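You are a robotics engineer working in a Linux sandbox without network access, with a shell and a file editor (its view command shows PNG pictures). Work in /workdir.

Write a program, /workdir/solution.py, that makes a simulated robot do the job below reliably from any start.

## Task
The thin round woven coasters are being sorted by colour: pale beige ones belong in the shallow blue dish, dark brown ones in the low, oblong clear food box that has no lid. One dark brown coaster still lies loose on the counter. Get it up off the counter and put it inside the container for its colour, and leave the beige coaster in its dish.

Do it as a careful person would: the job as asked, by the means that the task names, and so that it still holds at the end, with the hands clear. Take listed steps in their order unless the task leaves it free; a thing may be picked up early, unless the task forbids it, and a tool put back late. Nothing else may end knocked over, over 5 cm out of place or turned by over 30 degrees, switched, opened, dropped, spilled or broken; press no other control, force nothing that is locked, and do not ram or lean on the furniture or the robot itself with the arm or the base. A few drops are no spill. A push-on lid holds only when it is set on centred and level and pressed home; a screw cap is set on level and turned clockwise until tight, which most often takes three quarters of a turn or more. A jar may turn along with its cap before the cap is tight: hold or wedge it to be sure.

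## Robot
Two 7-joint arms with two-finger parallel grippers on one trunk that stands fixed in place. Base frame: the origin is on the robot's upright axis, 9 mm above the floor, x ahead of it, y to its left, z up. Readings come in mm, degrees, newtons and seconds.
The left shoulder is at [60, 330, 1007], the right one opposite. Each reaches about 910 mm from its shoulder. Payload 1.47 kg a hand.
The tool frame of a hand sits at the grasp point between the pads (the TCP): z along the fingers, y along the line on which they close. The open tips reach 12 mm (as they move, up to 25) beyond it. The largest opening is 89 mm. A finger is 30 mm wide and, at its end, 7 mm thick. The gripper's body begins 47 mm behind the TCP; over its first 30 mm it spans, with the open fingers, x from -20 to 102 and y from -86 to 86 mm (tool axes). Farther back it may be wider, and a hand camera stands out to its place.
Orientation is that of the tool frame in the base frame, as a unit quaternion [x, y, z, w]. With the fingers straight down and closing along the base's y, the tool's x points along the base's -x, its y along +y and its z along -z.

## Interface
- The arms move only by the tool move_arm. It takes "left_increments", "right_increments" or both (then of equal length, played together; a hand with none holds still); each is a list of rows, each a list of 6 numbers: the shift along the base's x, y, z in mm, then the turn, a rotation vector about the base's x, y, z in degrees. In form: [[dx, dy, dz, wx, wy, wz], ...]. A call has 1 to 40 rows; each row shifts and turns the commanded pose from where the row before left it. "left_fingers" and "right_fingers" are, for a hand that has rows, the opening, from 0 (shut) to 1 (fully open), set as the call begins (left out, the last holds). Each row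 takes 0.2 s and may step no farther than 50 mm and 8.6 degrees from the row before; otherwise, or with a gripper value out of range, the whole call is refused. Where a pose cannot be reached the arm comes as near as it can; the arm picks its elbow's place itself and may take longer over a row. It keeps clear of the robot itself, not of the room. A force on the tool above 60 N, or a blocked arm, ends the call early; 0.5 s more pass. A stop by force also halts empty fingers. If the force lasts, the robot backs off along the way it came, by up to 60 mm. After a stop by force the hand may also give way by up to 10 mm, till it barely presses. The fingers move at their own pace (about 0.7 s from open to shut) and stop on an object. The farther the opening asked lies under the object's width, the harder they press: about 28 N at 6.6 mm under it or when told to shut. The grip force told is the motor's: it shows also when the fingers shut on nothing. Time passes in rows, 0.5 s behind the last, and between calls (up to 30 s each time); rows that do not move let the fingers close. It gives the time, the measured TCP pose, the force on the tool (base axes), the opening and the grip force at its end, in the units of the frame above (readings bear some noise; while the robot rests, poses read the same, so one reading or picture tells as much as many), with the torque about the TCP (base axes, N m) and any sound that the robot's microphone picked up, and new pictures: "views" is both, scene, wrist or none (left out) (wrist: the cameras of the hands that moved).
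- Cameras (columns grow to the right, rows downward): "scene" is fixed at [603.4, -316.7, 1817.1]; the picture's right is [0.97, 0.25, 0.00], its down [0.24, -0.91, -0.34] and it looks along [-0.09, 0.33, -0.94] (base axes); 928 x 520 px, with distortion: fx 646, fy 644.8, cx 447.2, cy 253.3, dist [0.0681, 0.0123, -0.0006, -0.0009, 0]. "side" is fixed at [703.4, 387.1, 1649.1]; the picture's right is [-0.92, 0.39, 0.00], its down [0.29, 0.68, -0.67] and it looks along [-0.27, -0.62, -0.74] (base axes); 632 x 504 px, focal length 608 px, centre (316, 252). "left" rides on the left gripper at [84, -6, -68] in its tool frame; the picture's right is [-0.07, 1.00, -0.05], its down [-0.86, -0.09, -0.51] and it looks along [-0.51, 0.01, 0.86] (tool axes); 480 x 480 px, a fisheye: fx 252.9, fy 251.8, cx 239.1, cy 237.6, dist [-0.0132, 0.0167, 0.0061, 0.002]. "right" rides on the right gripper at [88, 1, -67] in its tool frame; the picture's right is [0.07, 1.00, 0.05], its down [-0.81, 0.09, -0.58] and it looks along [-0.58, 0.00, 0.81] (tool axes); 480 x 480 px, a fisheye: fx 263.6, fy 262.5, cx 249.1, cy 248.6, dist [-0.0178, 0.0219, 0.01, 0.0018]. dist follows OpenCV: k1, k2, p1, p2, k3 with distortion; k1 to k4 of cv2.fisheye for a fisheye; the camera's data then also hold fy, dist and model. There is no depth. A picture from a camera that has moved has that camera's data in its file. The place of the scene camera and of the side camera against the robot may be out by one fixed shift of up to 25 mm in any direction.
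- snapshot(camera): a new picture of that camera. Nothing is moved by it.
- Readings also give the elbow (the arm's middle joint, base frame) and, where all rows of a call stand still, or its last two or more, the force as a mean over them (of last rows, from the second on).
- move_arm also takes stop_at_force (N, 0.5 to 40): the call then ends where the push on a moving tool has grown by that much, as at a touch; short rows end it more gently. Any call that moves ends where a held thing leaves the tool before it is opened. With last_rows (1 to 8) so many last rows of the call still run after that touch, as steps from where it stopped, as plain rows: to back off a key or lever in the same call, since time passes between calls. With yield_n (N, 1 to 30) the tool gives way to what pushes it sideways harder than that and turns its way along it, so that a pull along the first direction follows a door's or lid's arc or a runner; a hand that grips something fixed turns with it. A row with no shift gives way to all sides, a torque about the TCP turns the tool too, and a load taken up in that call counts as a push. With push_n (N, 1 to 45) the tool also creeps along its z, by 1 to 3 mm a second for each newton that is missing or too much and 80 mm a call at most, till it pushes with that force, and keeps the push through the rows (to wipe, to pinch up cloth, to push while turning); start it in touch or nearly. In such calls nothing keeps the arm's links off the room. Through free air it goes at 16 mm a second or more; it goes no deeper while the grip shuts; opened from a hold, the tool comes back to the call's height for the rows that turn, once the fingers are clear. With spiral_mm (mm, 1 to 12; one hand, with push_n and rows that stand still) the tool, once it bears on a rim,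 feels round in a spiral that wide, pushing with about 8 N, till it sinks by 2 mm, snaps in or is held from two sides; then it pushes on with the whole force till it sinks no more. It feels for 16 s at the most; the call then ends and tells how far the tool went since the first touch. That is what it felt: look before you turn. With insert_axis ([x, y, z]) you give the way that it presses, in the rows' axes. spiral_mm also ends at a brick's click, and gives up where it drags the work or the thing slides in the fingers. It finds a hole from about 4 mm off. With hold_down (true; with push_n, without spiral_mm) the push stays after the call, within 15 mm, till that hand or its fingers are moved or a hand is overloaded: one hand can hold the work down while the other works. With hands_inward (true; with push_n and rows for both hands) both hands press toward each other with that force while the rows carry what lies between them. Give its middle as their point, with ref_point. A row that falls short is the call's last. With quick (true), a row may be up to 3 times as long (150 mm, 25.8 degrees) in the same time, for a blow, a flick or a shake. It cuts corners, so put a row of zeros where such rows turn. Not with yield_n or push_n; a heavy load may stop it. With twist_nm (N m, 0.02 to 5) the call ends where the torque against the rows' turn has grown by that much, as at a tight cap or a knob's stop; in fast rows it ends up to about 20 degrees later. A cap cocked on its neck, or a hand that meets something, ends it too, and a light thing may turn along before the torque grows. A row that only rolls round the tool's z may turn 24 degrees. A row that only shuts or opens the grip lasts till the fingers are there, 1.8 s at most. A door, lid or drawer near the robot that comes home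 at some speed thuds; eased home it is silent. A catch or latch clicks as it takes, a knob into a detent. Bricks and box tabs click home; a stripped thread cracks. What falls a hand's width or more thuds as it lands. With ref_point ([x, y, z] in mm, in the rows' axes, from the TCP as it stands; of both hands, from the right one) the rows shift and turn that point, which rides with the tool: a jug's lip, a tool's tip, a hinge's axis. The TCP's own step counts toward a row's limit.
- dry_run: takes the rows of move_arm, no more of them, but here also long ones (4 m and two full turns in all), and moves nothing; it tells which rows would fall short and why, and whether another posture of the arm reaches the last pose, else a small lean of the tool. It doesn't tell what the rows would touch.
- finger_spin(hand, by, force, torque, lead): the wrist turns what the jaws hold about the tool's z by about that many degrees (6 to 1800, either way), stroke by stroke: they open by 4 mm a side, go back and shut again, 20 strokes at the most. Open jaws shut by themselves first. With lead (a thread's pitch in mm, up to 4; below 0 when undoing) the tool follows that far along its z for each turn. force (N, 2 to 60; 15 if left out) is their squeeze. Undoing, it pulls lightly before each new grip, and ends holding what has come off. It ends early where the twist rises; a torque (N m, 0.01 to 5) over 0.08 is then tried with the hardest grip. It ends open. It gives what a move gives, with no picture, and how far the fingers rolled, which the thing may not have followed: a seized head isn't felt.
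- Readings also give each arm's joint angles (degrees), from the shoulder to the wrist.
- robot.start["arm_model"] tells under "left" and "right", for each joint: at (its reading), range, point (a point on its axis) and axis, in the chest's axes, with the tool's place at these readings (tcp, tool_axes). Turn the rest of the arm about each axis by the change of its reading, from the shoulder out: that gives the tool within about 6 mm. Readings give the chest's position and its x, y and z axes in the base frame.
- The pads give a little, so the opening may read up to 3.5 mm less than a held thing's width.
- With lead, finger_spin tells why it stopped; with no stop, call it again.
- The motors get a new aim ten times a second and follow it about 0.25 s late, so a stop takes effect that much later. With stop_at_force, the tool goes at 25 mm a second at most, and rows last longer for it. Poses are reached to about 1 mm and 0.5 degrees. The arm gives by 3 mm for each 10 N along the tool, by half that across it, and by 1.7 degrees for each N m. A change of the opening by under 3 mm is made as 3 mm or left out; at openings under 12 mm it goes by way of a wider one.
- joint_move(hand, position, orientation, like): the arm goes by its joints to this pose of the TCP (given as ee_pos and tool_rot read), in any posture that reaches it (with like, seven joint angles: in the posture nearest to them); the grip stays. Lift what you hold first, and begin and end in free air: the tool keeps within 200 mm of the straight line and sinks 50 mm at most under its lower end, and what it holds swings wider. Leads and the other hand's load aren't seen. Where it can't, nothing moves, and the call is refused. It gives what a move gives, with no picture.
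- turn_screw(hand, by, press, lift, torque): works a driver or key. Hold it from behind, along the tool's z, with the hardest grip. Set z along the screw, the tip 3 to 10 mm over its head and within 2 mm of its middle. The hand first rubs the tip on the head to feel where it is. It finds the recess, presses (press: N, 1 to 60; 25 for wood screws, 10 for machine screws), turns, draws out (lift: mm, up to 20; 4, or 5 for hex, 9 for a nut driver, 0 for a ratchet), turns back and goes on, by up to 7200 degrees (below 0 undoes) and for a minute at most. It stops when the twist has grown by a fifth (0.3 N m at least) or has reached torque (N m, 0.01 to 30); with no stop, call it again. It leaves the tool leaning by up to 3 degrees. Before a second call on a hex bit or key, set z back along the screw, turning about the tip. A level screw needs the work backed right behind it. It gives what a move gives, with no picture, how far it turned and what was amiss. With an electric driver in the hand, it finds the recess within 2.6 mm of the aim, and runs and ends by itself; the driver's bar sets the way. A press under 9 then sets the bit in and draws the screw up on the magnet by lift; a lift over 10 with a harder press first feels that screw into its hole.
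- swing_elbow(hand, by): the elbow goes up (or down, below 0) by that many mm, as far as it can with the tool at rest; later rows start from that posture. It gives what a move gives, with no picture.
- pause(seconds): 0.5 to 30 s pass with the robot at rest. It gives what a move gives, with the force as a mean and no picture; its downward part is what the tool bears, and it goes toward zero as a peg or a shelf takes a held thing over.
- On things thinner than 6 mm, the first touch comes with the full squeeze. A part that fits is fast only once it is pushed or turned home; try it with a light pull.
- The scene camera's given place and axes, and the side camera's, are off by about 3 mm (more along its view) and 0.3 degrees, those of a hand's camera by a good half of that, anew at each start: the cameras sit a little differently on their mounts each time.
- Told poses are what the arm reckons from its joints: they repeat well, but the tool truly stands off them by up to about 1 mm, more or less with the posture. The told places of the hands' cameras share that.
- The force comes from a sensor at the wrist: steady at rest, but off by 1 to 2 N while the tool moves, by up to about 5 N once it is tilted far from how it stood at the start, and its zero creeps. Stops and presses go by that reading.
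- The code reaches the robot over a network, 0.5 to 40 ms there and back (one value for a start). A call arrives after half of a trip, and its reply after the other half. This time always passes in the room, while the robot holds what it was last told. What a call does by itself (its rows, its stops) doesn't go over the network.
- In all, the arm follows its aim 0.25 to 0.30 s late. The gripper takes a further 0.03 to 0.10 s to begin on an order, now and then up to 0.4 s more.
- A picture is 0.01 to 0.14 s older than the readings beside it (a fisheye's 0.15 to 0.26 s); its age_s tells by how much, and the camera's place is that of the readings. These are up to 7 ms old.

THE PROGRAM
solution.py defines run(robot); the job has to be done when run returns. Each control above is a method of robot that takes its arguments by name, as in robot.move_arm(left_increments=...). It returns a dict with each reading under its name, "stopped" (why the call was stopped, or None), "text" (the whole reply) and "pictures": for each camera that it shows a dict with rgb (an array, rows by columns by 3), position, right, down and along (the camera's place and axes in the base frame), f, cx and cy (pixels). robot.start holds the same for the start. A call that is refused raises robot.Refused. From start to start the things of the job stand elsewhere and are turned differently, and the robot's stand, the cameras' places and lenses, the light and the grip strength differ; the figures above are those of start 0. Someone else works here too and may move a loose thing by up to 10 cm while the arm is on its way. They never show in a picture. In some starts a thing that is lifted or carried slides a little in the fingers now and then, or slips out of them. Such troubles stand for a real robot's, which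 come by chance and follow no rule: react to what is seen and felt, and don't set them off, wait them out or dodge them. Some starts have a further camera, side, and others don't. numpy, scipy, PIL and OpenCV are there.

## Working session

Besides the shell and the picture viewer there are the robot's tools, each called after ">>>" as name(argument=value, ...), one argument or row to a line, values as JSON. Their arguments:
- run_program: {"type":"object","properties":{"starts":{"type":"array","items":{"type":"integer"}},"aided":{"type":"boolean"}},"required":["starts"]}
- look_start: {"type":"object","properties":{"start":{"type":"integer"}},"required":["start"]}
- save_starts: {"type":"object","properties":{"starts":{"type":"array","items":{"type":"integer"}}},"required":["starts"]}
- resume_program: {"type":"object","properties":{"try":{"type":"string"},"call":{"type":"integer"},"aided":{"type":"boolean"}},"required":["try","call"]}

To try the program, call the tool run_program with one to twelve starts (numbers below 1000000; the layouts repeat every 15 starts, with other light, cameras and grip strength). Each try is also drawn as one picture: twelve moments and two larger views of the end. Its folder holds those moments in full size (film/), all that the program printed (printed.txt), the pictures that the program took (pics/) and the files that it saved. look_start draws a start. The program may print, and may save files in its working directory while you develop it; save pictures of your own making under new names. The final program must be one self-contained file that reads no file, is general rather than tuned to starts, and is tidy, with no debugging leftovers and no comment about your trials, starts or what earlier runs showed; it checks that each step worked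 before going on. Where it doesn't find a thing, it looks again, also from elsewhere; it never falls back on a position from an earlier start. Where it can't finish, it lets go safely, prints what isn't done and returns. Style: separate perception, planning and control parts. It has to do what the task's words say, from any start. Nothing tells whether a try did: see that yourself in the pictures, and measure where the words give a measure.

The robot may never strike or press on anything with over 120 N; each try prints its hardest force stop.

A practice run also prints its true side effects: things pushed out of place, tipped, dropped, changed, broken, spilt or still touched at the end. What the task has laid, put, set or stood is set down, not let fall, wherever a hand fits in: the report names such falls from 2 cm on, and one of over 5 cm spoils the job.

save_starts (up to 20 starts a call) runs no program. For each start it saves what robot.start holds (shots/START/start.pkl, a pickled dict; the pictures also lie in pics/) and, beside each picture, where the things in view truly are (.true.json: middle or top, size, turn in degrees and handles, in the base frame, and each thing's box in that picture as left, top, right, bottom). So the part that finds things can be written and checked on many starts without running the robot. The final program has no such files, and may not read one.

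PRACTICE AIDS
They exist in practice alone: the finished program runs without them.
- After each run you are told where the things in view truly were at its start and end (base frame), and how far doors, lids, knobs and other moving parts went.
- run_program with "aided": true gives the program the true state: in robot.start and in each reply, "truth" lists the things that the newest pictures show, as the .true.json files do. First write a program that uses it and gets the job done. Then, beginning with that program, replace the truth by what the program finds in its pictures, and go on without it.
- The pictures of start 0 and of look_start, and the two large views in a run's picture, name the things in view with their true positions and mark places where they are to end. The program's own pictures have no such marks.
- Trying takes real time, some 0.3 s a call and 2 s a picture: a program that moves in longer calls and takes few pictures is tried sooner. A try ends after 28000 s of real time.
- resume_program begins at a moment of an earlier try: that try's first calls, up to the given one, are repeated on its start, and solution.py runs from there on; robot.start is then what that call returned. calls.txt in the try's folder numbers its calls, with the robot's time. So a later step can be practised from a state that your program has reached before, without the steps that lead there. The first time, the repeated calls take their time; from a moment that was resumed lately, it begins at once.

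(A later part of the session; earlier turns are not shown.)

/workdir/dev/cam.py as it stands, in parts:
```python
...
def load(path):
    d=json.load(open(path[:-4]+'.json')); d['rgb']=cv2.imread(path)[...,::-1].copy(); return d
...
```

>>> run_program(
  starts=[8,44,53,42],
  aided=true,
)

```text
start 8: the program crashed; ended at 4 s after 4 calls; force stops 0; side effects: none; picture: runs/007_start8/film.png
truly, at the start (base frame, mm): woven coaster middle [642.0, 152.0, 919.0], turned -29.0 degrees; foodbox top [693.0, -129.0, 920.0], turned -59.0 degrees; clothes brush middle [370.0, 962.0, 981.0], turned -14.0 degrees; food box middle [693.0, -129.0, 948.0], turned -59.0 degrees
truly, at the end (base frame, mm): woven coaster middle [642.0, 152.0, 919.0], turned -29.0 degrees; foodbox top [693.0, -129.0, 920.0], turned -59.0 degrees; woven coaster middle [776.0, 407.0, 929.0], turned -95.0 degrees; shallow dish middle [776.0, 407.0, 931.0], turned -95.0 degrees; food box middle [693.0, -129.0, 948.0], turned -59.0 degrees
Traceback (most recent call last):
  File "solution.py", line 51, in run
    A.go(at(28,-8),R,step=2,stop_at_force=3,views='wrist'); zt=(A.p+A.R@seat)[2]
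    ~~~~^^^^^^^^^^^^^^^^^^^^^^^^^^^^^^^^^^^^^^^^^^^^^^^^^^
  File "solution.py", line 28, in go
    return s.rows([np.r_[d,w]/n]*n+[np.zeros(6)]*still,**kw)
           ~~~~~~^^^^^^^^^^^^^^^^^^^^^^^^^^^^^^^^^^^^^^^^^^^
  File "solution.py", line 23, in rows
    s.r=s.robot.move_arm(**a,**kw); return s.r
        ~~~~~~~~~~~~~~~~^^^^^^^^^^
Refused: the rows must be a list of 1 to 40 entries

start 44: the program ran to its end; ended at 86 s after 57 calls; force stops 0; side effects: none; picture: runs/007_start44/film.png
truly, at the start (base frame, mm): woven coaster middle [641.0, 94.0, 931.0], turned 95.0 degrees; foodbox top [729.0, -178.0, 932.0], turned 30.0 degrees; food box middle [729.0, -178.0, 961.0], turned 30.0 degrees
truly, at the end (base frame, mm): woven coaster middle [599.0, 114.0, 931.0], turned 90.0 degrees; foodbox top [729.0, -178.0, 932.0], turned 30.0 degrees; woven coaster middle [834.0, 271.0, 942.0], turned -97.0 degrees; shallow dish middle [834.0, 271.0, 943.0], turned -97.0 degrees; food box middle [729.0, -178.0, 961.0], turned 30.0 degrees; tall plastic tub middle [1038.0, -7.0, 1065.0], turned -150.0 degrees
4 -0.1] 
  side 17.0 w 88.8 24.2 [-3.9, 0.4, -2.1] 0 94.0 60.0 [-0.1  0.3 -0.1] 
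  down 18.3 w 88.8 24.8 [-3.9, -0.0, -2.2] 0 94.0 8.0 [-0.2  0.4 -0.1] 
  open 19.5 w 88.8 0.0 [-2.9, -0.3, 5.7] 0 94.0 0.0 [0.  0.1 0. ] 
  away 20.5 w 88.8 0.0 [-3.3, -0.9, 45.8] 0 94.0 0.0 [0.2 0.3 0.1] 
tilt 25 touch 0.2 [27.0, 21.2, -5.5, 102.3, 3.3, 31.7, -1.9]
  grip 28.6 w 88.8 23.7 [-4.9, -0.1, -2.4] 0 93.0 1.0 [-0.2  0.8  1.3] 
  up 29.9 w 88.8 23.5 [-4.3, 0.1, -2.5] 0 93.0 61.0 [ 0.1  0.3 -0.2] 
  side 31.3 w 88.8 24.2 [-4.2, 0.2, -1.7] 0 93.0 60.0 [0.3 0.7 0.3] 
  side 32.7 w 88.8 23.9 [-4.1, -0.5, -1.7] 0 94.0 60.0 [0.1 0.3 0. ] 
  down 34.1 w 88.8 23.9 [-4.3, -0.2, -2.1] 0 93.0 8.0 [ 0.1  0.5 -0.3] 
  open 35.2 w 88.8 0.1 [-4.3, -0.0, 5.8] 0 93.0 0.0 [0.1 0.3 0. ] 
  away 36.2 w 88.8 0.0 [-4.1, 0.1, 46.3] 0 93.0 0.0 [ 0.2  0.6 -0.4] 
tilt 35 touch 0.4 [25.6, 16.4, -3.5, 115.2, 3.0, 13.3, -2.3]
  grip 44.4 w 88.8 23.5 [-5.3, -0.5, -2.6] 0 93.0 1.0 [ 0.2  0.7 -0.1] 
  up 45.8 w 88.8 23.9 [-5.3, -0.1, -2.4] 0 93.0 61.0 [ 0.2  0.8 -0.4] 
  side 47.2 w 88.8 23.9 [-5.4, -0.2, -2.1] 0 93.0 60.0 [0.2 0.9 0.1] 
  side 49.1 w 86.9 24.7 [-9.7, -0.0, -0.3] 2 91.0 59.0 [0.2 0.8 0. ] 
  down 50.5 w 86.9 25.1 [-9.5, 0.8, -0.6] 2 91.0 7.0 [ 0.2  0.6 -0.2] 
  open 51.6 w 88.8 0.0 [-9.8, -0.3, 6.3] 0 90.0 0.0 [0.2 0.9 0.3] 
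  away 52.6 w 88.8 0.1 [-10.3, -0.4, 46.7] 0 90.0 0.0 [ 0.2  0.7 -0.2] 
tilt 45 touch 0.1 [22.5, 13.4, 0.0, 126.3, 3.8, -4.6, -3.6]
  grip 60.6 w 88.8 23.7 [-6.8, -0.2, -2.6] 0 90.0 1.0 [0.4 1.  0.4] 
  up 62.0 w 88.8 24.0 [-6.3, -0.4, -2.4] 0 90.0 61.0 [ 0.4  1.  -0.5] 
  side 63.4 w 88.8 23.6 [-6.5, -0.3, -2.2] 0 90.0 60.0 [ 0.4  1.3 -0.2] 
  side 64.8 w 88.8 23.5 [-6.4, -0.0, -2.0] 0 90.0 60.0 [0.4 1.4 0. ] 
  down 66.1 w 88.8 23.0 [-5.7, 0.3, -2.1] 0 90.0 8.0 [ 0.3  1.  -0.1] 
  open 67.3 w 88.8 0.1 [-7.3, -0.5, 6.6] 0 90.0 0.0 [ 0.4  1.2 -0.1] 
  away 68.3 w 88.8 0.0 [-7.0, -0.5, 46.2] 0 90.0 0.0 [ 0.1  1.1 -0.2] 
tilt 0 touch 0.4 [21.9, 33.3, 0.0, 75.3, 0.0, 71.5, 0.1]
  grip 77.3 w 88.8 24.2 [-2.4, 0.7, -2.9] 0 90.0 1.0 [-0.1  0.2  0. ] 
  up 78.7 w 88.8 24.2 [-1.6, 0.4, -2.8] 0 90.0 61.0 [-0.5  0.7 -0.1] 
  side 80.1 w 88.8 24.5 [-2.3, 0.5, -2.3] 0 90.0 61.0 [-0.1  0.2 -0.1] 
  side 81.4 w 88.8 24.3 [-2.4, 0.3, -2.9] 0 90.0 61.0 [-0.1 -0.2  0. ] 
  down 82.8 w 88.8 24.5 [-2.3, 0.9, -2.1] 0 90.0 8.0 [-0.3  0.1 -0.1] 
  open 84.0 w 88.8 0.2 [-1.4, 0.5, 6.0] 0 90.0 0.0 [-0.2  0.1  0. ] 
  away 85.0 w 88.8 0.2 [-1.1, 0.6, 45.7] 0 90.0 0.0 [ 0.   0.1 -0.2]

start 53: the program ran to its end; ended at 85 s after 57 calls; force stops 0; side effects: none; picture: runs/007_start53/film.png
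truly, at the start (base frame, mm): woven coaster middle [642.0, 152.0, 919.0], turned -29.0 degrees; foodbox top [693.0, -129.0, 920.0], turned -59.0 degrees; food box middle [693.0, -129.0, 948.0], turned -59.0 degrees
truly, at the end (base frame, mm): woven coaster middle [640.0, 156.0, 919.0], turned -28.0 degrees; foodbox top [693.0, -129.0, 920.0], turned -59.0 degrees; food box middle [693.0, -129.0, 948.0], turned -59.0 degrees; woven coaster middle [776.0, 408.0, 929.0], turned -95.0 degrees; shallow dish middle [775.0, 408.0, 931.0], turned -95.0 degrees; tall plastic tub middle [970.0, 13.0, 1052.0], turned -50.0 degrees; tall tub lid middle [970.0, 13.0, 1192.0], turned -50.0 degrees
.3, -1.1] 1 -29.0 59.0 [ 0.1 -0.2 -0.1] 
  down 18.1 w 88.5 26.1 [4.3, -0.4, -1.1] 1 -29.0 7.0 [ 0.  -0.6 -0.1] 
  open 19.2 w 88.9 0.1 [4.4, -0.2, 6.5] 0 -28.0 0.0 [ 0.2 -0.1  0.1] 
  away 20.2 w 88.9 0.1 [4.0, 0.0, 45.9] 0 -28.0 0.0 [ 0.  -0.1 -0.2] 
tilt 25 touch -0.0 [33.1, 20.9, -17.5, 106.0, 11.5, 29.2, -7.8]
  grip 28.2 w 88.5 25.7 [3.4, -0.4, -1.8] 0 -29.0 0.0 [ 0.7 -0.2  0.7] 
  up 29.5 w 88.5 26.1 [3.3, -0.0, -1.2] 0 -29.0 60.0 [0.2 0.  0. ] 
  side 30.9 w 88.5 26.4 [3.4, -0.2, -1.4] 0 -29.0 59.0 [ 0.1 -0.1 -0.1] 
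  side 32.2 w 88.5 25.0 [2.6, -0.1, -1.8] 0 -29.0 60.0 [ 0.3 -0.3  0.1] 
  down 33.6 w 88.5 26.1 [3.3, 0.1, -1.8] 0 -29.0 8.0 [ 0.1 -0.1 -0.2] 
  open 34.8 w 88.9 0.0 [2.4, 0.2, 6.0] 0 -28.0 0.0 [ 0.1 -0.1  0. ] 
  away 35.7 w 88.9 0.0 [2.7, 0.5, 46.3] 0 -28.0 0.0 [ 0.1 -0.1  0. ] 
tilt 35 touch -0.1 [30.3, 17.2, -13.1, 116.6, 12.6, 11.8, -9.4]
  grip 44.4 w 88.5 25.7 [4.0, -0.3, -1.4] 0 -28.0 0.0 [ 0.  -0.1  0.6] 
  up 45.7 w 88.5 26.4 [3.6, -0.9, -0.8] 0 -28.0 59.0 [ 0.3 -0.2 -0.1] 
  side 47.1 w 88.5 25.8 [3.7, 0.0, -0.8] 0 -28.0 59.0 [ 0.6  0.3 -0.4] 
  side 48.5 w 88.5 26.2 [4.5, -0.2, -0.9] 0 -28.0 59.0 [ 0.1 -0.3 -0.1] 
  down 49.8 w 88.5 25.9 [3.6, -0.3, -0.7] 0 -28.0 7.0 [ 0.3 -0.3 -0.1] 
  open 51.0 w 88.9 0.0 [3.6, -0.0, 6.2] 0 -28.0 0.0 [ 0.2 -0.1 -0.1] 
  away 51.9 w 88.9 0.0 [3.9, 0.4, 45.8] 0 -28.0 0.0 [ 0.1 -0.1  0.1] 
tilt 45 touch -0.2 [20.4, 16.6, -0.7, 124.1, 18.4, -6.1, -16.2]
  grip 60.0 w 88.5 26.0 [3.9, -0.7, -1.7] 0 -28.0 0.0 [ 0.7 -0.3  0.7] 
  up 61.3 w 88.5 25.7 [3.8, 0.1, -1.0] 0 -28.0 59.0 [ 0.5 -0.4 -0.2] 
  side 62.7 w 88.5 25.6 [3.3, -0.3, -1.2] 0 -28.0 59.0 [ 0.2  0.  -0.1] 
  side 64.0 w 87.8 26.5 [3.3, 0.2, 0.8] 2 -28.0 57.0 [ 0.5 -0.2 -0.3] 
  down 65.4 w 87.8 26.5 [3.7, -0.7, 0.7] 2 -28.0 5.0 [ 0.5  0.2 -0.8] 
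  open 66.6 w 88.9 0.1 [2.8, -0.4, 5.7] 0 -28.0 0.0 [ 0.2 -0.2 -0.1] 
  away 67.5 w 88.9 0.1 [3.1, -0.9, 45.9] 0 -28.0 0.0 [ 0.3 -0.2 -0.4] 
tilt 0 touch -0.0 [27.9, 39.4, -17.5, 69.1, 11.6, 73.1, -5.8]
  grip 76.4 w 88.5 26.6 [2.2, -0.1, -1.7] 0 -29.0 0.0 [-0.6 -0.2  0.9] 
  up 77.7 w 88.5 26.2 [3.1, -1.1, -1.6] 3 -29.0 59.0 [ 0.2 -0.2 -0.4] 
  side 79.1 w 88.5 26.5 [3.3, -0.2, -1.0] 3 -29.0 59.0 [ 0.2 -0.1 -0.2] 
  side 80.5 w 88.5 26.7 [2.7, -0.8, -1.7] 3 -29.0 60.0 [ 0.1  0.  -0.1] 
  down 81.8 w 88.5 25.5 [2.3, -0.2, -1.2] 3 -29.0 7.0 [0.1 0.  0. ] 
  open 83.0 w 88.9 0.1 [3.3, -0.5, 5.8] 0 -28.0 0.0 [ 0.  -0.1  0. ] 
  away 83.9 w 88.9 0.1 [3.4, -0.7, 45.7] 0 -28.0 0.0 [ 0.3 -0.2 -0.4]

start 42: the program ran to its end; ended at 86 s after 57 calls; force stops 0; side effects: none; picture: runs/007_start42/film.png
truly, at the start (base frame, mm): woven coaster middle [625.0, 212.0, 932.0], turned -180.0 degrees; foodbox top [624.0, -13.0, 933.0], turned -150.0 degrees; food box middle [624.0, -13.0, 961.0], turned -150.0 degrees
truly, at the end (base frame, mm): woven coaster middle [616.0, 212.0, 932.0], turned 179.0 degrees; foodbox top [624.0, -13.0, 933.0], turned -150.0 degrees; food box middle [624.0, -13.0, 961.0], turned -150.0 degrees; woven coaster middle [776.0, 410.0, 942.0], turned -84.0 degrees; shallow dish middle [776.0, 410.0, 943.0], turned -84.0 degrees; tall plastic tub middle [939.0, 171.0, 1065.0], turned -59.0 degrees
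 [1.9, -0.3, 2.1] 1 180.0 56.0 [ 0.2  0.2 -0.4] 
  down 18.3 w 88.0 25.0 [2.2, -0.4, 1.7] 1 180.0 5.0 [0.3 0.2 0. ] 
  open 19.5 w 88.8 0.1 [2.0, -0.2, 6.1] 0 180.0 0.0 [0.4 0.4 0.1] 
  away 20.5 w 88.8 0.1 [2.2, -0.1, 46.2] 0 180.0 0.0 [ 0.3  0.4 -0.4] 
tilt 25 touch 0.1 [48.2, 16.7, -38.4, 112.8, 19.5, 30.2, -13.4]
  grip 28.6 w 88.3 25.7 [2.6, 0.4, -1.5] 0 180.0 0.0 [0.8 0.5 0.6] 
  up 30.0 w 88.3 25.8 [2.7, 0.3, -1.1] 0 180.0 59.0 [ 0.3  0.4 -0.4] 
  side 31.4 w 88.3 26.5 [2.8, 0.2, -1.0] 0 180.0 59.0 [ 0.5  0.6 -0.4] 
  side 32.8 w 88.3 25.6 [3.1, 0.3, -1.2] 0 180.0 60.0 [ 0.2  0.5 -0.3] 
  down 34.1 w 88.3 25.6 [3.1, -0.3, -1.2] 0 180.0 7.0 [ 0.3  0.8 -0.2] 
  open 35.3 w 88.8 0.0 [2.2, 0.1, 5.8] 0 179.0 0.0 [ 0.4  0.7 -0.2] 
  away 36.3 w 88.8 0.0 [1.7, 0.5, 46.1] 0 179.0 0.0 [ 0.5  0.7 -0.1] 
tilt 35 touch 0.1 [48.0, 12.3, -35.3, 123.1, 23.5, 12.5, -17.7]
  grip 44.3 w 88.3 25.9 [2.8, -0.1, -1.6] 0 -180.0 0.0 [1.  0.6 0.6] 
  up 45.9 w 88.3 25.6 [3.1, 0.2, -1.5] 0 -180.0 60.0 [ 0.7  0.8 -0.7] 
  side 47.2 w 88.3 25.8 [3.1, -0.3, -1.9] 0 -180.0 60.0 [ 0.6  1.  -0.7] 
  side 48.6 w 88.3 25.7 [3.2, 0.3, -1.2] 0 -180.0 59.0 [ 0.5  0.5 -0.6] 
  down 50.0 w 88.3 25.9 [2.6, -0.0, -0.9] 0 -180.0 7.0 [ 0.6  0.8 -0.5] 
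  open 51.2 w 88.8 0.1 [2.7, 0.2, 6.1] 0 -180.0 0.0 [ 0.7  0.7 -0.3] 
  away 52.2 w 88.8 0.1 [3.3, 0.0, 46.1] 0 -180.0 0.0 [ 0.5  0.9 -0.6] 
tilt 45 touch 0.1 [28.1, 10.3, -10.2, 128.8, 40.8, -4.6, -35.1]
  grip 60.4 w 88.3 26.6 [3.3, -0.2, -1.6] 0 -179.0 0.0 [0.5 0.7 1.1] 
  up 61.8 w 88.3 25.8 [3.0, 0.3, -1.0] 4 179.0 59.0 [ 1.   1.  -0.6] 
  side 63.1 w 88.3 25.4 [3.0, -0.1, -0.8] 4 179.0 59.0 [ 0.6  1.3 -0.7] 
  side 64.5 w 88.3 25.8 [2.9, -0.2, -0.5] 4 179.0 58.0 [ 0.5  1.  -0.8] 
  down 66.1 w 88.3 26.2 [3.2, 0.3, -1.2] 4 179.0 7.0 [ 0.6  0.9 -0.7] 
  open 67.3 w 88.8 0.1 [2.1, -0.2, 5.9] 0 180.0 0.0 [ 0.7  1.  -0.6] 
  away 68.3 w 88.8 0.0 [1.8, 0.2, 46.0] 0 180.0 0.0 [ 0.7  0.8 -0.5] 
tilt 0 touch 0.1 [43.8, 37.4, -45.6, 80.0, 26.9, 73.8, -15.1]
  grip 77.4 w 88.3 25.9 [2.6, -0.0, -1.8] 0 179.0 0.0 [-0.4 -0.3  1. ] 
  up 78.8 w 88.3 26.0 [3.0, 0.2, -1.4] 0 179.0 60.0 [ 0.1  0.  -0.1] 
  side 80.2 w 88.3 26.3 [2.8, 0.5, -1.4] 0 179.0 59.0 [ 0.1 -0.2 -0.2] 
  side 81.5 w 88.3 26.4 [3.1, -0.1, -2.1] 0 179.0 60.0 [-0.2 -0.1 -0.2] 
  down 82.9 w 88.3 26.3 [2.3, -0.0, -1.9] 0 179.0 8.0 [-0.1 -0.1  0.1] 
  open 84.1 w 88.8 0.0 [2.3, -0.1, 6.1] 0 179.0 0.0 [-0.1  0.   0.2] 
  away 85.1 w 88.8 0.1 [2.2, 0.8, 46.1] 0 179.0 0.0 [ 0.2  0.  -0.2]
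```

>>> save_starts(
  starts=[20,21,22,23,24,25,26,27,28,29,30,31,32,33,34,35,36,37,38,39],
)

```text
shots/20: start.pkl, pics/000_scene.true.json, pics/000_right.true.json, pics/000_left.true.json, pics/000_side.true.json
shots/21: start.pkl, pics/000_scene.true.json, pics/000_right.true.json, pics/000_left.true.json, pics/000_side.true.json
shots/22: start.pkl, pics/000_scene.true.json, pics/000_right.true.json, pics/000_left.true.json, pics/000_side.true.json
shots/23: start.pkl, pics/000_scene.true.json, pics/000_right.true.json, pics/000_left.true.json, pics/000_side.true.json
shots/24: start.pkl, pics/000_scene.true.json, pics/000_right.true.json, pics/000_left.true.json, pics/000_side.true.json
shots/25: start.pkl, pics/000_scene.true.json, pics/000_right.true.json, pics/000_left.true.json, pics/000_side.true.json
shots/26: start.pkl, pics/000_scene.true.json, pics/000_right.true.json, pics/000_left.true.json, pics/000_side.true.json
shots/27: start.pkl, pics/000_scene.true.json, pics/000_right.true.json, pics/000_left.true.json, pics/000_side.true.json
shots/28: start.pkl, pics/000_scene.true.json, pics/000_right.true.json, pics/000_left.true.json, pics/000_side.true.json
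shots/29: start.pkl, pics/000_scene.true.json, pics/000_right.true.json, pics/000_left.true.json, pics/000_side.true.json
shots/30: start.pkl, pics/000_scene.true.json, pics/000_right.true.json, pics/000_left.true.json, pics/000_side.true.json
shots/31: start.pkl, pics/000_scene.true.json, pics/000_right.true.json, pics/000_left.true.json, pics/000_side.true.json
shots/32: start.pkl, pics/000_scene.true.json, pics/000_right.true.json, pics/000_left.true.json, pics/000_side.true.json
shots/33: start.pkl, pics/000_scene.true.json, pics/000_right.true.json, pics/000_left.true.json, pics/000_side.true.json
shots/34: start.pkl, pics/000_scene.true.json, pics/000_right.true.json, pics/000_left.true.json, pics/000_side.true.json
shots/35: start.pkl, pics/000_scene.true.json, pics/000_right.true.json, pics/000_left.true.json, pics/000_side.true.json
shots/36: start.pkl, pics/000_scene.true.json, pics/000_right.true.json, pics/000_left.true.json, pics/000_side.true.json
shots/37: start.pkl, pics/000_scene.true.json, pics/000_right.true.json, pics/000_left.true.json, pics/000_side.true.json
shots/38: start.pkl, pics/000_scene.true.json, pics/000_right.true.json, pics/000_left.true.json, pics/000_side.true.json
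shots/39: start.pkl, pics/000_scene.true.json, pics/000_right.true.json, pics/000_left.true.json, pics/000_side.true.json
```

>>> save_starts(
  starts=[40,41,42,43,44,45,46,47,48,49,50,51,52,53,54,55,56,57,58,59],
)

```text
shots/40: start.pkl, pics/000_scene.true.json, pics/000_right.true.json, pics/000_left.true.json, pics/000_side.true.json
shots/41: start.pkl, pics/000_scene.true.json, pics/000_right.true.json, pics/000_left.true.json, pics/000_side.true.json
shots/42: start.pkl, pics/000_scene.true.json, pics/000_right.true.json, pics/000_left.true.json, pics/000_side.true.json
shots/43: start.pkl, pics/000_scene.true.json, pics/000_right.true.json, pics/000_left.true.json, pics/000_side.true.json
shots/44: start.pkl, pics/000_scene.true.json, pics/000_right.true.json, pics/000_left.true.json, pics/000_side.true.json
shots/45: start.pkl, pics/000_scene.true.json, pics/000_right.true.json, pics/000_left.true.json, pics/000_side.true.json
shots/46: start.pkl, pics/000_scene.true.json, pics/000_right.true.json, pics/000_left.true.json, pics/000_side.true.json
shots/47: start.pkl, pics/000_scene.true.json, pics/000_right.true.json, pics/000_left.true.json, pics/000_side.true.json
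shots/48: start.pkl, pics/000_scene.true.json, pics/000_right.true.json, pics/000_left.true.json, pics/000_side.true.json
shots/49: start.pkl, pics/000_scene.true.json, pics/000_right.true.json, pics/000_left.true.json, pics/000_side.true.json
shots/50: start.pkl, pics/000_scene.true.json, pics/000_right.true.json, pics/000_left.true.json, pics/000_side.true.json
shots/51: start.pkl, pics/000_scene.true.json, pics/000_right.true.json, pics/000_left.true.json, pics/000_side.true.json
shots/52: start.pkl, pics/000_scene.true.json, pics/000_right.true.json, pics/000_left.true.json, pics/000_side.true.json
shots/53: start.pkl, pics/000_scene.true.json, pics/000_right.true.json, pics/000_left.true.json, pics/000_side.true.json
shots/54: start.pkl, pics/000_scene.true.json, pics/000_right.true.json, pics/000_left.true.json, pics/000_side.true.json
shots/55: start.pkl, pics/000_scene.true.json, pics/000_right.true.json, pics/000_left.true.json, pics/000_side.true.json
shots/56: start.pkl, pics/000_scene.true.json, pics/000_right.true.json, pics/000_left.true.json, pics/000_side.true.json
shots/57: start.pkl, pics/000_scene.true.json, pics/000_right.true.json, pics/000_left.true.json, pics/000_side.true.json
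shots/58: start.pkl, pics/000_scene.true.json, pics/000_right.true.json, pics/000_left.true.json, pics/000_side.true.json
shots/59: start.pkl, pics/000_scene.true.json, pics/000_right.true.json, pics/000_left.true.json, pics/000_side.true.json
```

```bash
cd /workdir; cat > dev/p1.py <<'E'
import cv2
import numpy as np
from scipy.optimize import least_squares, minimize
from scipy.spatial.transform import Rotation

UP = np.array([0.0, 0.0, 1.0])
COASTER_RADIUS, COASTER_THICK = 45.0, 6.0
RING_RADIUS = 33.5
BOX_HALF = np.array([80.0, 55.0])
BOX_HEIGHT, BOX_WALL, BOX_FLOOR, BOX_CORNER = 65.0, 3.0, 4.0, 16.0
AREA = (440.0, 1040.0, -480.0, 600.0)

def heading(deg):
    a = np.radians(deg)
    return np.stack([np.cos(a), np.sin(a), np.zeros_like(a)], -1)

def plane_grid(area, z, step):
    x, y = np.meshgrid(np.arange(area[0], area[1], step), np.arange(area[2], area[3], step))
    return np.stack([x, y, np.full_like(x, z)], -1)

class View:
    def __init__(self, picture):
        self.rgb = np.asarray(picture["rgb"], np.float32)
        self.origin = np.array(picture["position"], float)
        u, _, vt = np.linalg.svd(np.array([picture[k] for k in ("right", "down", "along")], float))
        self.axes = u @ vt
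        self.focal = np.array([picture["f"], picture.get("fy", picture["f"])], float)
        self.middle = np.array([picture["cx"], picture["cy"]], float)
        self.fisheye = picture.get("model") == "fisheye"
        self.dist = np.r_[np.array(picture.get("dist", []), float), np.zeros(5)][:5]
        logs = np.log(self.rgb + 8.0)
        self.light = np.log(self.rgb[..., :2].mean(-1) + 8.0)
        self.blueness = logs[..., 2] - logs[..., 0]
        self.redness = logs[..., 0] - logs[..., 1]

    def project(self, points):
        q = (points - self.origin) @ self.axes.T
        k = self.dist
        if self.fisheye:
            r = np.hypot(q[..., 0], q[..., 1]) + 1e-9
            t = np.arctan2(r, q[..., 2])
            t2 = t * t
            xy = q[..., :2] * (t * (1 + t2 * (k[0] + t2 * (k[1] + t2 * (k[2] + t2 * k[3])))) / r)[..., None]
            seen = t < 1.05
        else:
            depth = np.maximum(q[..., 2], 1.0)
            x, y = q[..., 0] / depth, q[..., 1] / depth
            r2 = x * x + y * y
            g = 1 + r2 * (k[0] + r2 * (k[1] + r2 * k[4]))
            xy = np.stack([x * g + 2 * k[2] * x * y + k[3] * (r2 + 2 * x * x),
                           y * g + k[2] * (r2 + 2 * y * y) + 2 * k[3] * x * y], -1)
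            seen = r2 < 2.0
        pixels = xy * self.focal + self.middle
        pixels[~seen] = -10.0
        return pixels.astype(np.float32)

    def sample(self, image, points):
        return cv2.remap(image, self.project(points), None, cv2.INTER_LINEAR,
                         borderMode=cv2.BORDER_CONSTANT, borderValue=np.nan)

    def pixel_size(self, point):
        return np.linalg.norm(point - self.origin) / self.focal[0]

def disc_axes(normal):
    a = np.cross([0.0, 1.0, 0.0], normal)
    a /= np.linalg.norm(a)
    return a, np.cross(normal, a)

def fit_ring(view, centre, normal=UP):
    """returns centre, share"""
    centre = np.array(centre, float)
    a, b = disc_axes(normal)
    t = np.linspace(0, 2 * np.pi, 72, endpoint=False)
    spokes = np.outer(np.cos(t), a) + np.outer(np.sin(t), b)
    light = view.rgb[..., :2].mean(-1)
    for span in (7.0, 3.0, 2.0):
        gap = 16
        radii = RING_RADIUS + 0.25 * np.arange(-4 * span - gap, 4 * span + gap + 1)
        profile = view.sample(light, centre + spokes[:, None] * radii[:, None])
        profile = cv2.GaussianBlur(profile, (13, 1), 3.0)
        mid, low = profile[:, gap:-gap], np.maximum(profile[:, :-2 * gap], profile[:, 2 * gap:])
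        ridge = np.nan_to_num((mid - low) / (low + 8.0), nan=-1.0)
        peak = ridge.argmax(1)
        good = ridge.max(1) > 0.08
        if good.sum() < 24:
            return centre, 0.0
        top = np.nan_to_num(np.stack([profile[np.arange(72), peak + gap + d] for d in range(-8, 9)], 1))
        weight = np.maximum(top - 0.5 * (top.max(1) + low[np.arange(72), peak])[:, None], 0) + 1e-6
        found = radii[peak + gap] + 0.25 * (weight @ np.arange(-8, 9)) / weight.sum(1)
        rays = (centre + spokes * found[:, None] - view.origin)[good]

        def misfit(c):
            hits = view.origin + rays * ((c - view.origin) @ normal / (rays @ normal))[:, None]
            return np.linalg.norm(hits - c, axis=1) - RING_RADIUS
        fit = least_squares(misfit, centre, loss="cauchy", f_scale=0.5, max_nfev=30)
        centre = fit.x
    return centre, np.sum(np.abs(fit.fun) < max(0.6, 0.5 * view.pixel_size(centre))) / 72

def coaster_candidates(view, z, area, step=2.0):
    r = np.hypot(*np.meshgrid(*[np.arange(-52, 52.1, step)] * 2))
    template = np.where(r > COASTER_RADIUS, 0.6, 0.0) + np.exp(-0.5 * ((r - RING_RADIUS) / 2.5) ** 2)
    disc = r < 52
    template = ((template - template[disc].mean()) * disc).astype(np.float32)
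    grid = plane_grid(area, z, step)
    image = view.sample(view.light, grid)
    image = np.nan_to_num(image, nan=5.0) - 4.5
    image = cv2.GaussianBlur(image, (0, 0), 0.8)
    mean = cv2.filter2D(image, -1, (disc / disc.sum()).astype(np.float32))
    var = cv2.filter2D(image * image, -1, (disc / disc.sum()).astype(np.float32)) - mean * mean
    score = cv2.filter2D(image, -1, template) / np.sqrt((np.maximum(var, 0) + 0.005) * disc.sum() * (template ** 2).sum())
    peaks = np.argwhere((score == cv2.dilate(score, np.ones((15, 15)))) & (score > 0.4))
    return [(score[i, j], grid[i, j]) for i, j in peaks]

def find_coaster(view, heights, area=AREA):
    c = sorted((x for z in heights for x in coaster_candidates(view, z, area)), key=lambda x: -x[0])
    out=[]
    for s, p in c[:6]:
        centre, share = fit_ring(view, p)
        out.append((s,share,centre))
    return out
E
cat > dev/t4.py <<'E'
import sys; sys.path.insert(0,'dev')
from p1 import *
import pickle,json,time
E={}
for i in range(60):
    s=pickle.load(open(f'shots/{i}/start.pkl','rb')); T=json.load(open(f'shots/{i}/pics/000_scene.true.json'))['things']
    C=np.array(T[0]['centre'])+[0,0,3]
    line=f'{i} z{C[2]:.0f}'
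    for cam in ['scene','side','left','right']:
        if cam not in s['pictures']: line+=' | no side'; continue
        v=View(s['pictures'][cam]); t=time.time()
        o=find_coaster(v,np.arange(860,1001,35) if cam in('scene','side') else [C[2]])
        good=[x for x in o if np.linalg.norm((x[2]-C)[:2])<30]; bad=[x for x in o if np.linalg.norm((x[2]-C)[:2])>=30]
        g=max(good,key=lambda x:x[1]) if good else None
        line+=f' | {cam} '+(f'{g[0]:.2f} {g[1]:.2f} {np.round(g[2]-C).astype(int)}' if g else 'none')+(f' bad {max(x[0] for x in bad):.2f} {max(x[1] for x in bad):.2f}' if bad else '')
        if g and g[1]>.7: E.setdefault(cam,[]).append(np.r_[g[2]-C,(g[2]-C)[2]/(v.origin[2]-C[2])])
    print(line)
for k,e in E.items(): print(k,len(e),np.mean(e,0).round(4),np.std(e,0).round(4))
E
python3 dev/t4.py
```

```text
0 z917 | scene 0.72 1.00 [  9  20 -37] | side 0.76 1.00 [  5 -16 -29] bad 0.42 0.00 | left 0.62 1.00 [ 29  -5 -26] | right none bad 0.49 0.82
1 z935 | scene 0.79 1.00 [  9   7 -42] | side 0.73 1.00 [  0 -21 -29] | left 0.68 1.00 [ 18   3 -19] | right 0.64 1.00 [ 13  19 -18]
2 z931 | scene 0.74 1.00 [ -5  10 -35] bad 0.42 0.19 | side 0.73 1.00 [  7 -24 -21] | left 0.68 0.97 [ 27  -3 -19] | right none
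3 z921 | scene 0.79 1.00 [  3   6 -39] | side 0.69 1.00 [  4 -26 -19] | left 0.69 0.97 [ 18   0 -22] | right 0.57 0.97 [ 22  15 -26]
4 z935 | scene 0.73 1.00 [  9  16 -31] | side 0.77 1.00 [  9 -14 -23] bad 0.44 0.00 | left 0.60 0.97 [ 20  -7 -25] | right none
5 z928 | scene 0.79 1.00 [ 15   7 -38] bad 0.42 0.00 | side none bad 0.70 1.00 | left 0.65 1.00 [ 15  -5 -22] | right 0.59 0.94 [ 18  15 -24]
6 z927 | scene 0.80 1.00 [  4  18 -37] bad 0.42 0.00 | side none bad 0.75 1.00 | left 0.63 0.96 [ 23  -1 -24] | right 0.57 0.99 [ 21  18 -18] bad 0.43 0.00
7 z924 | scene 0.77 1.00 [ -7 -10 -33] | side 0.75 1.00 [ -3  25 -32] | left 0.65 0.99 [ 19  -4 -25] | right 0.53 0.83 [ 19  14 -20] bad 0.46 0.00
8 z922 | scene 0.82 1.00 [  4  -8 -44] | side none bad 0.76 1.00 | left none bad 0.55 0.93 | right 0.62 1.00 [ 19  13 -19]
9 z935 | scene 0.76 1.00 [  2  -4 -41] | side none bad 0.54 1.00 | left 0.62 0.94 [ 28  -2 -20] | right none
10 z925 | scene 0.78 1.00 [ 12   2 -33] | side none bad 0.71 1.00 | left 0.56 0.76 [ 28  -3 -24] | right none
11 z934 | scene 0.75 1.00 [ -6   6 -34] bad 0.47 0.00 | side 0.76 1.00 [ 17 -23 -44] | left 0.60 1.00 [ 22  -2 -19] bad 0.42 0.00 | right 0.44 0.43 [ 23  11 -19]
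12 z935 | scene none bad 0.75 1.00 | side none bad 0.57 0.99 | left 0.69 1.00 [ 20   2 -22] | right none bad 0.43 0.00
13 z929 | scene 0.77 1.00 [  3   1 -31] | side 0.70 1.00 [ 18 -21 -18] bad 0.43 0.00 | left 0.64 1.00 [ 18  -4 -26] | right 0.52 0.75 [ 17  14 -19]
14 z934 | scene 0.80 1.00 [  8   9 -42] | side 0.72 1.00 [  7 -24 -11] | left 0.74 1.00 [ 16  -4 -17] | right none bad 0.44 0.00
15 z917 | scene 0.81 1.00 [  9 -14 -39] | side none bad 0.70 1.00 | left none bad 0.46 0.51 | right none bad 0.49 0.69
16 z935 | scene 0.76 1.00 [ -8   8 -35] bad 0.42 0.00 | side 0.69 1.00 [ -6 -29 -18] bad 0.44 0.00 | left 0.68 1.00 [ 19   0 -18] | right 0.45 0.64 [ 20  14 -20] bad 0.42 0.00
17 z931 | scene 0.80 1.00 [  3  -4 -43] | side none bad 0.75 0.97 | left none bad 0.47 0.68 | right none bad 0.42 0.00
18 z921 | scene 0.77 1.00 [  9  -2 -35] | side none bad 0.72 1.00 | left 0.68 1.00 [ 16   2 -15] | right 0.65 0.97 [ 17  14 -20]
19 z935 | scene 0.79 1.00 [  5 -17 -34] | side none bad 0.61 1.00 | left 0.66 1.00 [ 19  -5 -21] | right none
20 z928 | scene 0.76 1.00 [ -4   6 -31] | side none bad 0.62 1.00 | left 0.64 1.00 [ 19  -2 -21] | right 0.60 1.00 [ 17  17 -21] bad 0.40 0.00
21 z927 | scene 0.76 1.00 [  5   4 -35] bad 0.42 0.17 | side none bad 0.67 0.97 | left 0.64 0.99 [ 23  -1 -23] | right 0.57 1.00 [ 17  16 -18]
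22 z924 | scene 0.76 1.00 [ -3   4 -33] | side none bad 0.57 0.97 | left 0.65 0.99 [ 19  -3 -23] | right 0.54 0.81 [ 20  14 -18] bad 0.46 0.00
23 z922 | scene 0.75 1.00 [ -6  11 -37] | side none bad 0.73 1.00 | left 0.72 1.00 [ 19   1 -16] | right 0.49 0.81 [ 20  17 -19]
24 z935 | scene 0.75 1.00 [ 10 -12 -41] | side none bad 0.61 1.00 | left 0.68 1.00 [ 28  -5 -19] | right none
25 z925 | scene 0.81 1.00 [  8   5 -34] | side none bad 0.62 1.00 | left none bad 0.56 0.99 | right none
26 z934 | scene 0.78 1.00 [ -1  -4 -36] | side none bad 0.76 1.00 | left 0.65 0.96 [ 18  -7 -20] | right none
27 z935 | scene 0.70 1.00 [ -9  14 -34] bad 0.43 0.00 | side 0.75 1.00 [ -6 -22 -30] | left 0.58 1.00 [ 21  -2 -25] | right none bad 0.43 0.00
28 z929 | scene 0.76 1.00 [  0  -9 -36] | side none bad 0.69 1.00 | left 0.67 0.99 [ 22  -3 -20] | right 0.52 1.00 [ 18  14 -17]
29 z934 | scene 0.79 1.00 [-10  10 -33] | side none bad 0.58 0.97 | left 0.59 0.92 [ 23  -2 -27] bad 0.41 0.00 | right none bad 0.43 0.00
30 z917 | scene 0.76 1.00 [ 12  15 -25] | side none bad 0.73 1.00 | left 0.60 0.97 [ 27  -9 -21] | right none
31 z935 | scene 0.73 1.00 [ -6  16 -38] bad 0.45 0.00 | side 0.71 1.00 [ -3 -11 -24] bad 0.41 0.00 | left 0.66 1.00 [ 20   0 -16] | right 0.59 1.00 [ 16  18 -21] bad 0.45 0.00
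32 z931 | scene 0.77 1.00 [  7  11 -43] | side none bad 0.68 1.00 | left 0.64 0.96 [ 24  -6 -25] | right none
33 z921 | scene 0.74 1.00 [  7 -18 -39] | side none bad 0.66 1.00 | left none bad 0.60 0.81 | right 0.66 1.00 [ 15  17 -19]
34 z935 | scene 0.77 1.00 [ -7  12 -40] | side none bad 0.63 0.99 | left 0.61 0.93 [ 25  -4 -28] | right none
35 z928 | scene 0.83 1.00 [ 11  -3 -34] | side none bad 0.73 1.00 | left 0.63 0.94 [ 21   0 -28] | right 0.64 0.99 [ 18  15 -17]
36 z927 | scene 0.79 1.00 [ -2  16 -36] | side none bad 0.61 0.99 | left 0.62 1.00 [ 21   0 -25] | right none
37 z924 | scene 0.80 1.00 [  5  19 -35] | side 0.63 1.00 [  0 -21 -13] | left 0.64 0.94 [ 19  -3 -24] | right none
38 z922 | scene 0.75 1.00 [  4   6 -31] | side none bad 0.77 1.00 | left 0.66 1.00 [ 20  -4 -23] | right none bad 0.44 0.35
39 z935 | scene 0.77 1.00 [ 20  15 -43] bad 0.41 0.00 | side none bad 0.61 0.99 | left none bad 0.53 0.83 | right none
40 z925 | scene 0.78 1.00 [ 13   0 -36] | side none bad 0.66 1.00 | left 0.60 0.88 [ 24  -2 -20] | right none
41 z934 | scene 0.75 1.00 [ -9   9 -37] | side none bad 0.56 1.00 | left 0.62 1.00 [ 21  -4 -26] | right none
42 z935 | scene 0.77 1.00 [ -1   1 -36] | side 0.62 1.00 [ -8  28 -25] | left 0.62 0.96 [ 20  -3 -23] | right 0.61 1.00 [ 19  17 -23] bad 0.46 0.00
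43 z929 | scene 0.76 1.00 [ 11  -2 -34] bad 0.47 0.00 | side none bad 0.76 1.00 | left 0.69 1.00 [ 13  -5 -17] | right 0.62 1.00 [ 19  13 -21]
44 z934 | scene 0.77 1.00 [ -4  -3 -39] | side none bad 0.71 1.00 | left 0.65 1.00 [ 23  -1 -26] bad 0.45 0.00 | right none
45 z917 | scene 0.83 1.00 [  7   6 -42] | side none bad 0.67 1.00 | left none bad 0.41 0.43 | right none bad 0.49 0.69
46 z935 | scene 0.73 1.00 [-14  -2 -42] | side 0.68 1.00 [  1 -19 -27] | left 0.63 1.00 [ 18  -2 -29] | right 0.63 0.94 [ 18  20 -18]
47 z931 | scene 0.79 1.00 [  2   7 -44] | side none bad 0.69 1.00 | left 0.68 0.97 [ 25  -4 -21] | right none
48 z921 | scene 0.73 1.00 [ -8  11 -41] | side none bad 0.68 1.00 | left 0.70 1.00 [ 17   3 -21] | right 0.65 1.00 [ 17  19 -17]
49 z935 | scene 0.80 1.00 [ -7  -8 -35] | side none bad 0.76 1.00 | left 0.62 1.00 [ 24  -6 -25] | right none
50 z928 | scene 0.80 1.00 [  5  -1 -29] | side none bad 0.64 1.00 | left 0.70 1.00 [ 13  -2 -17] | right 0.57 0.93 [ 18  18 -26]
51 z927 | scene 0.78 1.00 [ -6   1 -41] | side none bad 0.65 0.99 | left 0.66 0.99 [ 21   2 -21] | right none
52 z924 | scene 0.74 1.00 [ -6   0 -38] | side none bad 0.70 1.00 | left 0.70 1.00 [ 17  -5 -20] | right 0.47 0.62 [ 14  11 -21]
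53 z922 | scene 0.78 1.00 [  4 -11 -31] | side none bad 0.82 1.00 | left 0.67 1.00 [ 19  -4 -23] | right none
54 z935 | scene 0.78 1.00 [  2   3 -42] | side none bad 0.63 0.94 | left 0.61 0.93 [ 27  -5 -24] | right none
55 z925 | scene 0.77 1.00 [ 15 -10 -28] bad 0.43 0.17 | side none bad 0.75 1.00 | left none bad 0.53 0.79 | right none bad 0.40 0.00
56 z934 | scene 0.79 1.00 [ -4   1 -31] | side none bad 0.72 1.00 | left 0.73 0.99 [ 18  -2 -15] | right none
57 z935 | scene 0.77 1.00 [ -1  -3 -38] | side none bad 0.70 1.00 | left 0.66 0.96 [ 20   3 -22] | right 0.58 0.99 [ 20  16 -19] bad 0.45 0.00
58 z929 | scene 0.72 1.00 [ -7   6 -32] | side none bad 0.74 1.00 | left 0.62 0.99 [ 18  -1 -20] | right 0.48 0.62 [ 20  13 -25]
59 z934 | scene 0.80 1.00 [ -1  -6 -32] | side none bad 0.58 0.94 | left 0.66 1.00 [ 18   0 -24] | right none
scene 59 [  1.8654   2.8713 -36.4095  -0.0396] [7.5670e+00 9.1724e+00 4.2839e+00 4.1000e-03]
side 15 [  2.8411 -14.4915 -24.2668  -0.0347] [7.50480e+00 1.67594e+01 7.98800e+00 6.60000e-03]
left 52 [ 20.7807  -2.4133 -21.9932  -0.0609] [3.7719 2.6604 3.4237 0.0079]
right 22 [ 17.9805  16.0738 -20.0155  -0.0576] [2.045  1.984  2.6554 0.0054]
```

```bash
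cd /workdir; cat > dev/t5.py <<'E'
import sys; sys.path.insert(0,'dev')
import p1; from p1 import *; from cam import load
import glob,pickle,json
for R in (32.0,32.2,32.4,32.6):
    p1.RING_RADIUS=R; print('R',R)
    for f,C in [('000',[600,250,935]),('001',[600,250,935]),('013',[601,265,935]),('018',[601,264,935]),('019',[602,265,950]),('025',[602,265,935])]:
        v=View(load(f'runs/003_start1/pics/{f}_left.png')); c,s=fit_ring(v,C); print(' ',f,np.round(c-C,1),round(s,2),round(v.origin[2]-C[2]))
    E={}
    for i in range(60):
        s=pickle.load(open(f'shots/{i}/start.pkl','rb')); T=json.load(open(f'shots/{i}/pics/000_scene.true.json'))['things']
        C=np.array(T[0]['centre'])+[0,0,3]
        for cam in ['scene','side','left','right']:
            v=View(s['pictures'][cam]); c,sh=fit_ring(v,C)
            if sh>.9: E.setdefault(cam,[]).append(c-C)
    for k,e in E.items(): print(' ',k,len(e),np.mean(e,0).round(1),np.std(e,0).round(1))
E
python3 dev/t5.py
```

```text
R 32.0
  000 [ 0.2  1.9 -3.9] 1.0 311
  001 [-2.1 -0.8 -3.5] 1.0 264
  013 [-1.9 -1.2 -2.8] 1.0 137
  018 [-1.6 -0.5 -0.8] 1.0 77
  019 [-2.1 -0.8 -0.9] 1.0 77
  025 [-2.4 -0.2 -1.9] 1.0 138
  scene 60 [-0.4 -0.1  6.4] [4.8 4.6 3.6]
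  side 44 [-0.   1.8  6.7] [4.2 4.3 3.3]
  left 52 [ 2.  -1.2 -5. ] [2.1 1.5 2.8]
  right 18 [ 2.3  1.5 -4. ] [1.6 1.4 1.8]
R 32.2
  000 [ 2.5  2.  -5.9] 1.0 311
  001 [-2.  -0.1 -5.2] 1.0 264
  013 [-1.9 -0.4 -3.7] 1.0 137
  018 [-1.6  0.2 -1.3] 1.0 77
  019 [-2.1 -0.1 -1.4] 1.0 77
  025 [-2.4  0.5 -2.8] 1.0 138
  scene 59 [-0.2  0.2  0.6] [5.1 4.7 3.6]
  side 43 [0.3 3.1 1.5] [4.5 7.2 3.6]
  left 52 [ 4.5 -1.5 -7.2] [2.3 1.8 2.8]
  right 18 [ 4.3  3.5 -6.1] [1.6 1.4 2. ]
R 32.4
  000 [ 4.9  2.1 -7.8] 1.0 311
  001 [-2.   0.7 -6.9] 1.0 264
  013 [-1.9  0.4 -4.6] 1.0 137
  018 [-1.6  0.9 -1.7] 1.0 77
  019 [-2.1  0.6 -1.9] 1.0 77
  025 [-2.3  1.2 -3.7] 1.0 138
  scene 60 [ 0.2  0.8 -5.1] [5.4 5.3 3.7]
  side 45 [ 0.6  4.9 -3.3] [ 5.1 10.8  4.4]
  left 52 [ 7.  -1.7 -9.5] [2.5 2.1 2.9]
  right 18 [ 6.4  5.5 -8.3] [1.7 1.5 2.1]
R 32.6
  000 [ 7.3  2.2 -9.8] 1.0 311
  001 [-2.   1.4 -8.5] 1.0 264
  013 [-1.9  1.2 -5.4] 1.0 137
  018 [-1.6  1.6 -2.2] 1.0 77
  019 [-2.1  1.3 -2.4] 1.0 77
  025 [-2.3  1.9 -4.6] 1.0 138
  scene 60 [  0.4   1.3 -10.9] [5.8 6.  3.8]
  side 45 [ 1.6  5.7 -8.3] [ 6.6 14.4  5.3]
  left 52 [  9.6  -1.9 -11.8] [2.8 2.4 3. ]
  right 18 [  8.5   7.5 -10.5] [1.7 1.6 2.2]
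```

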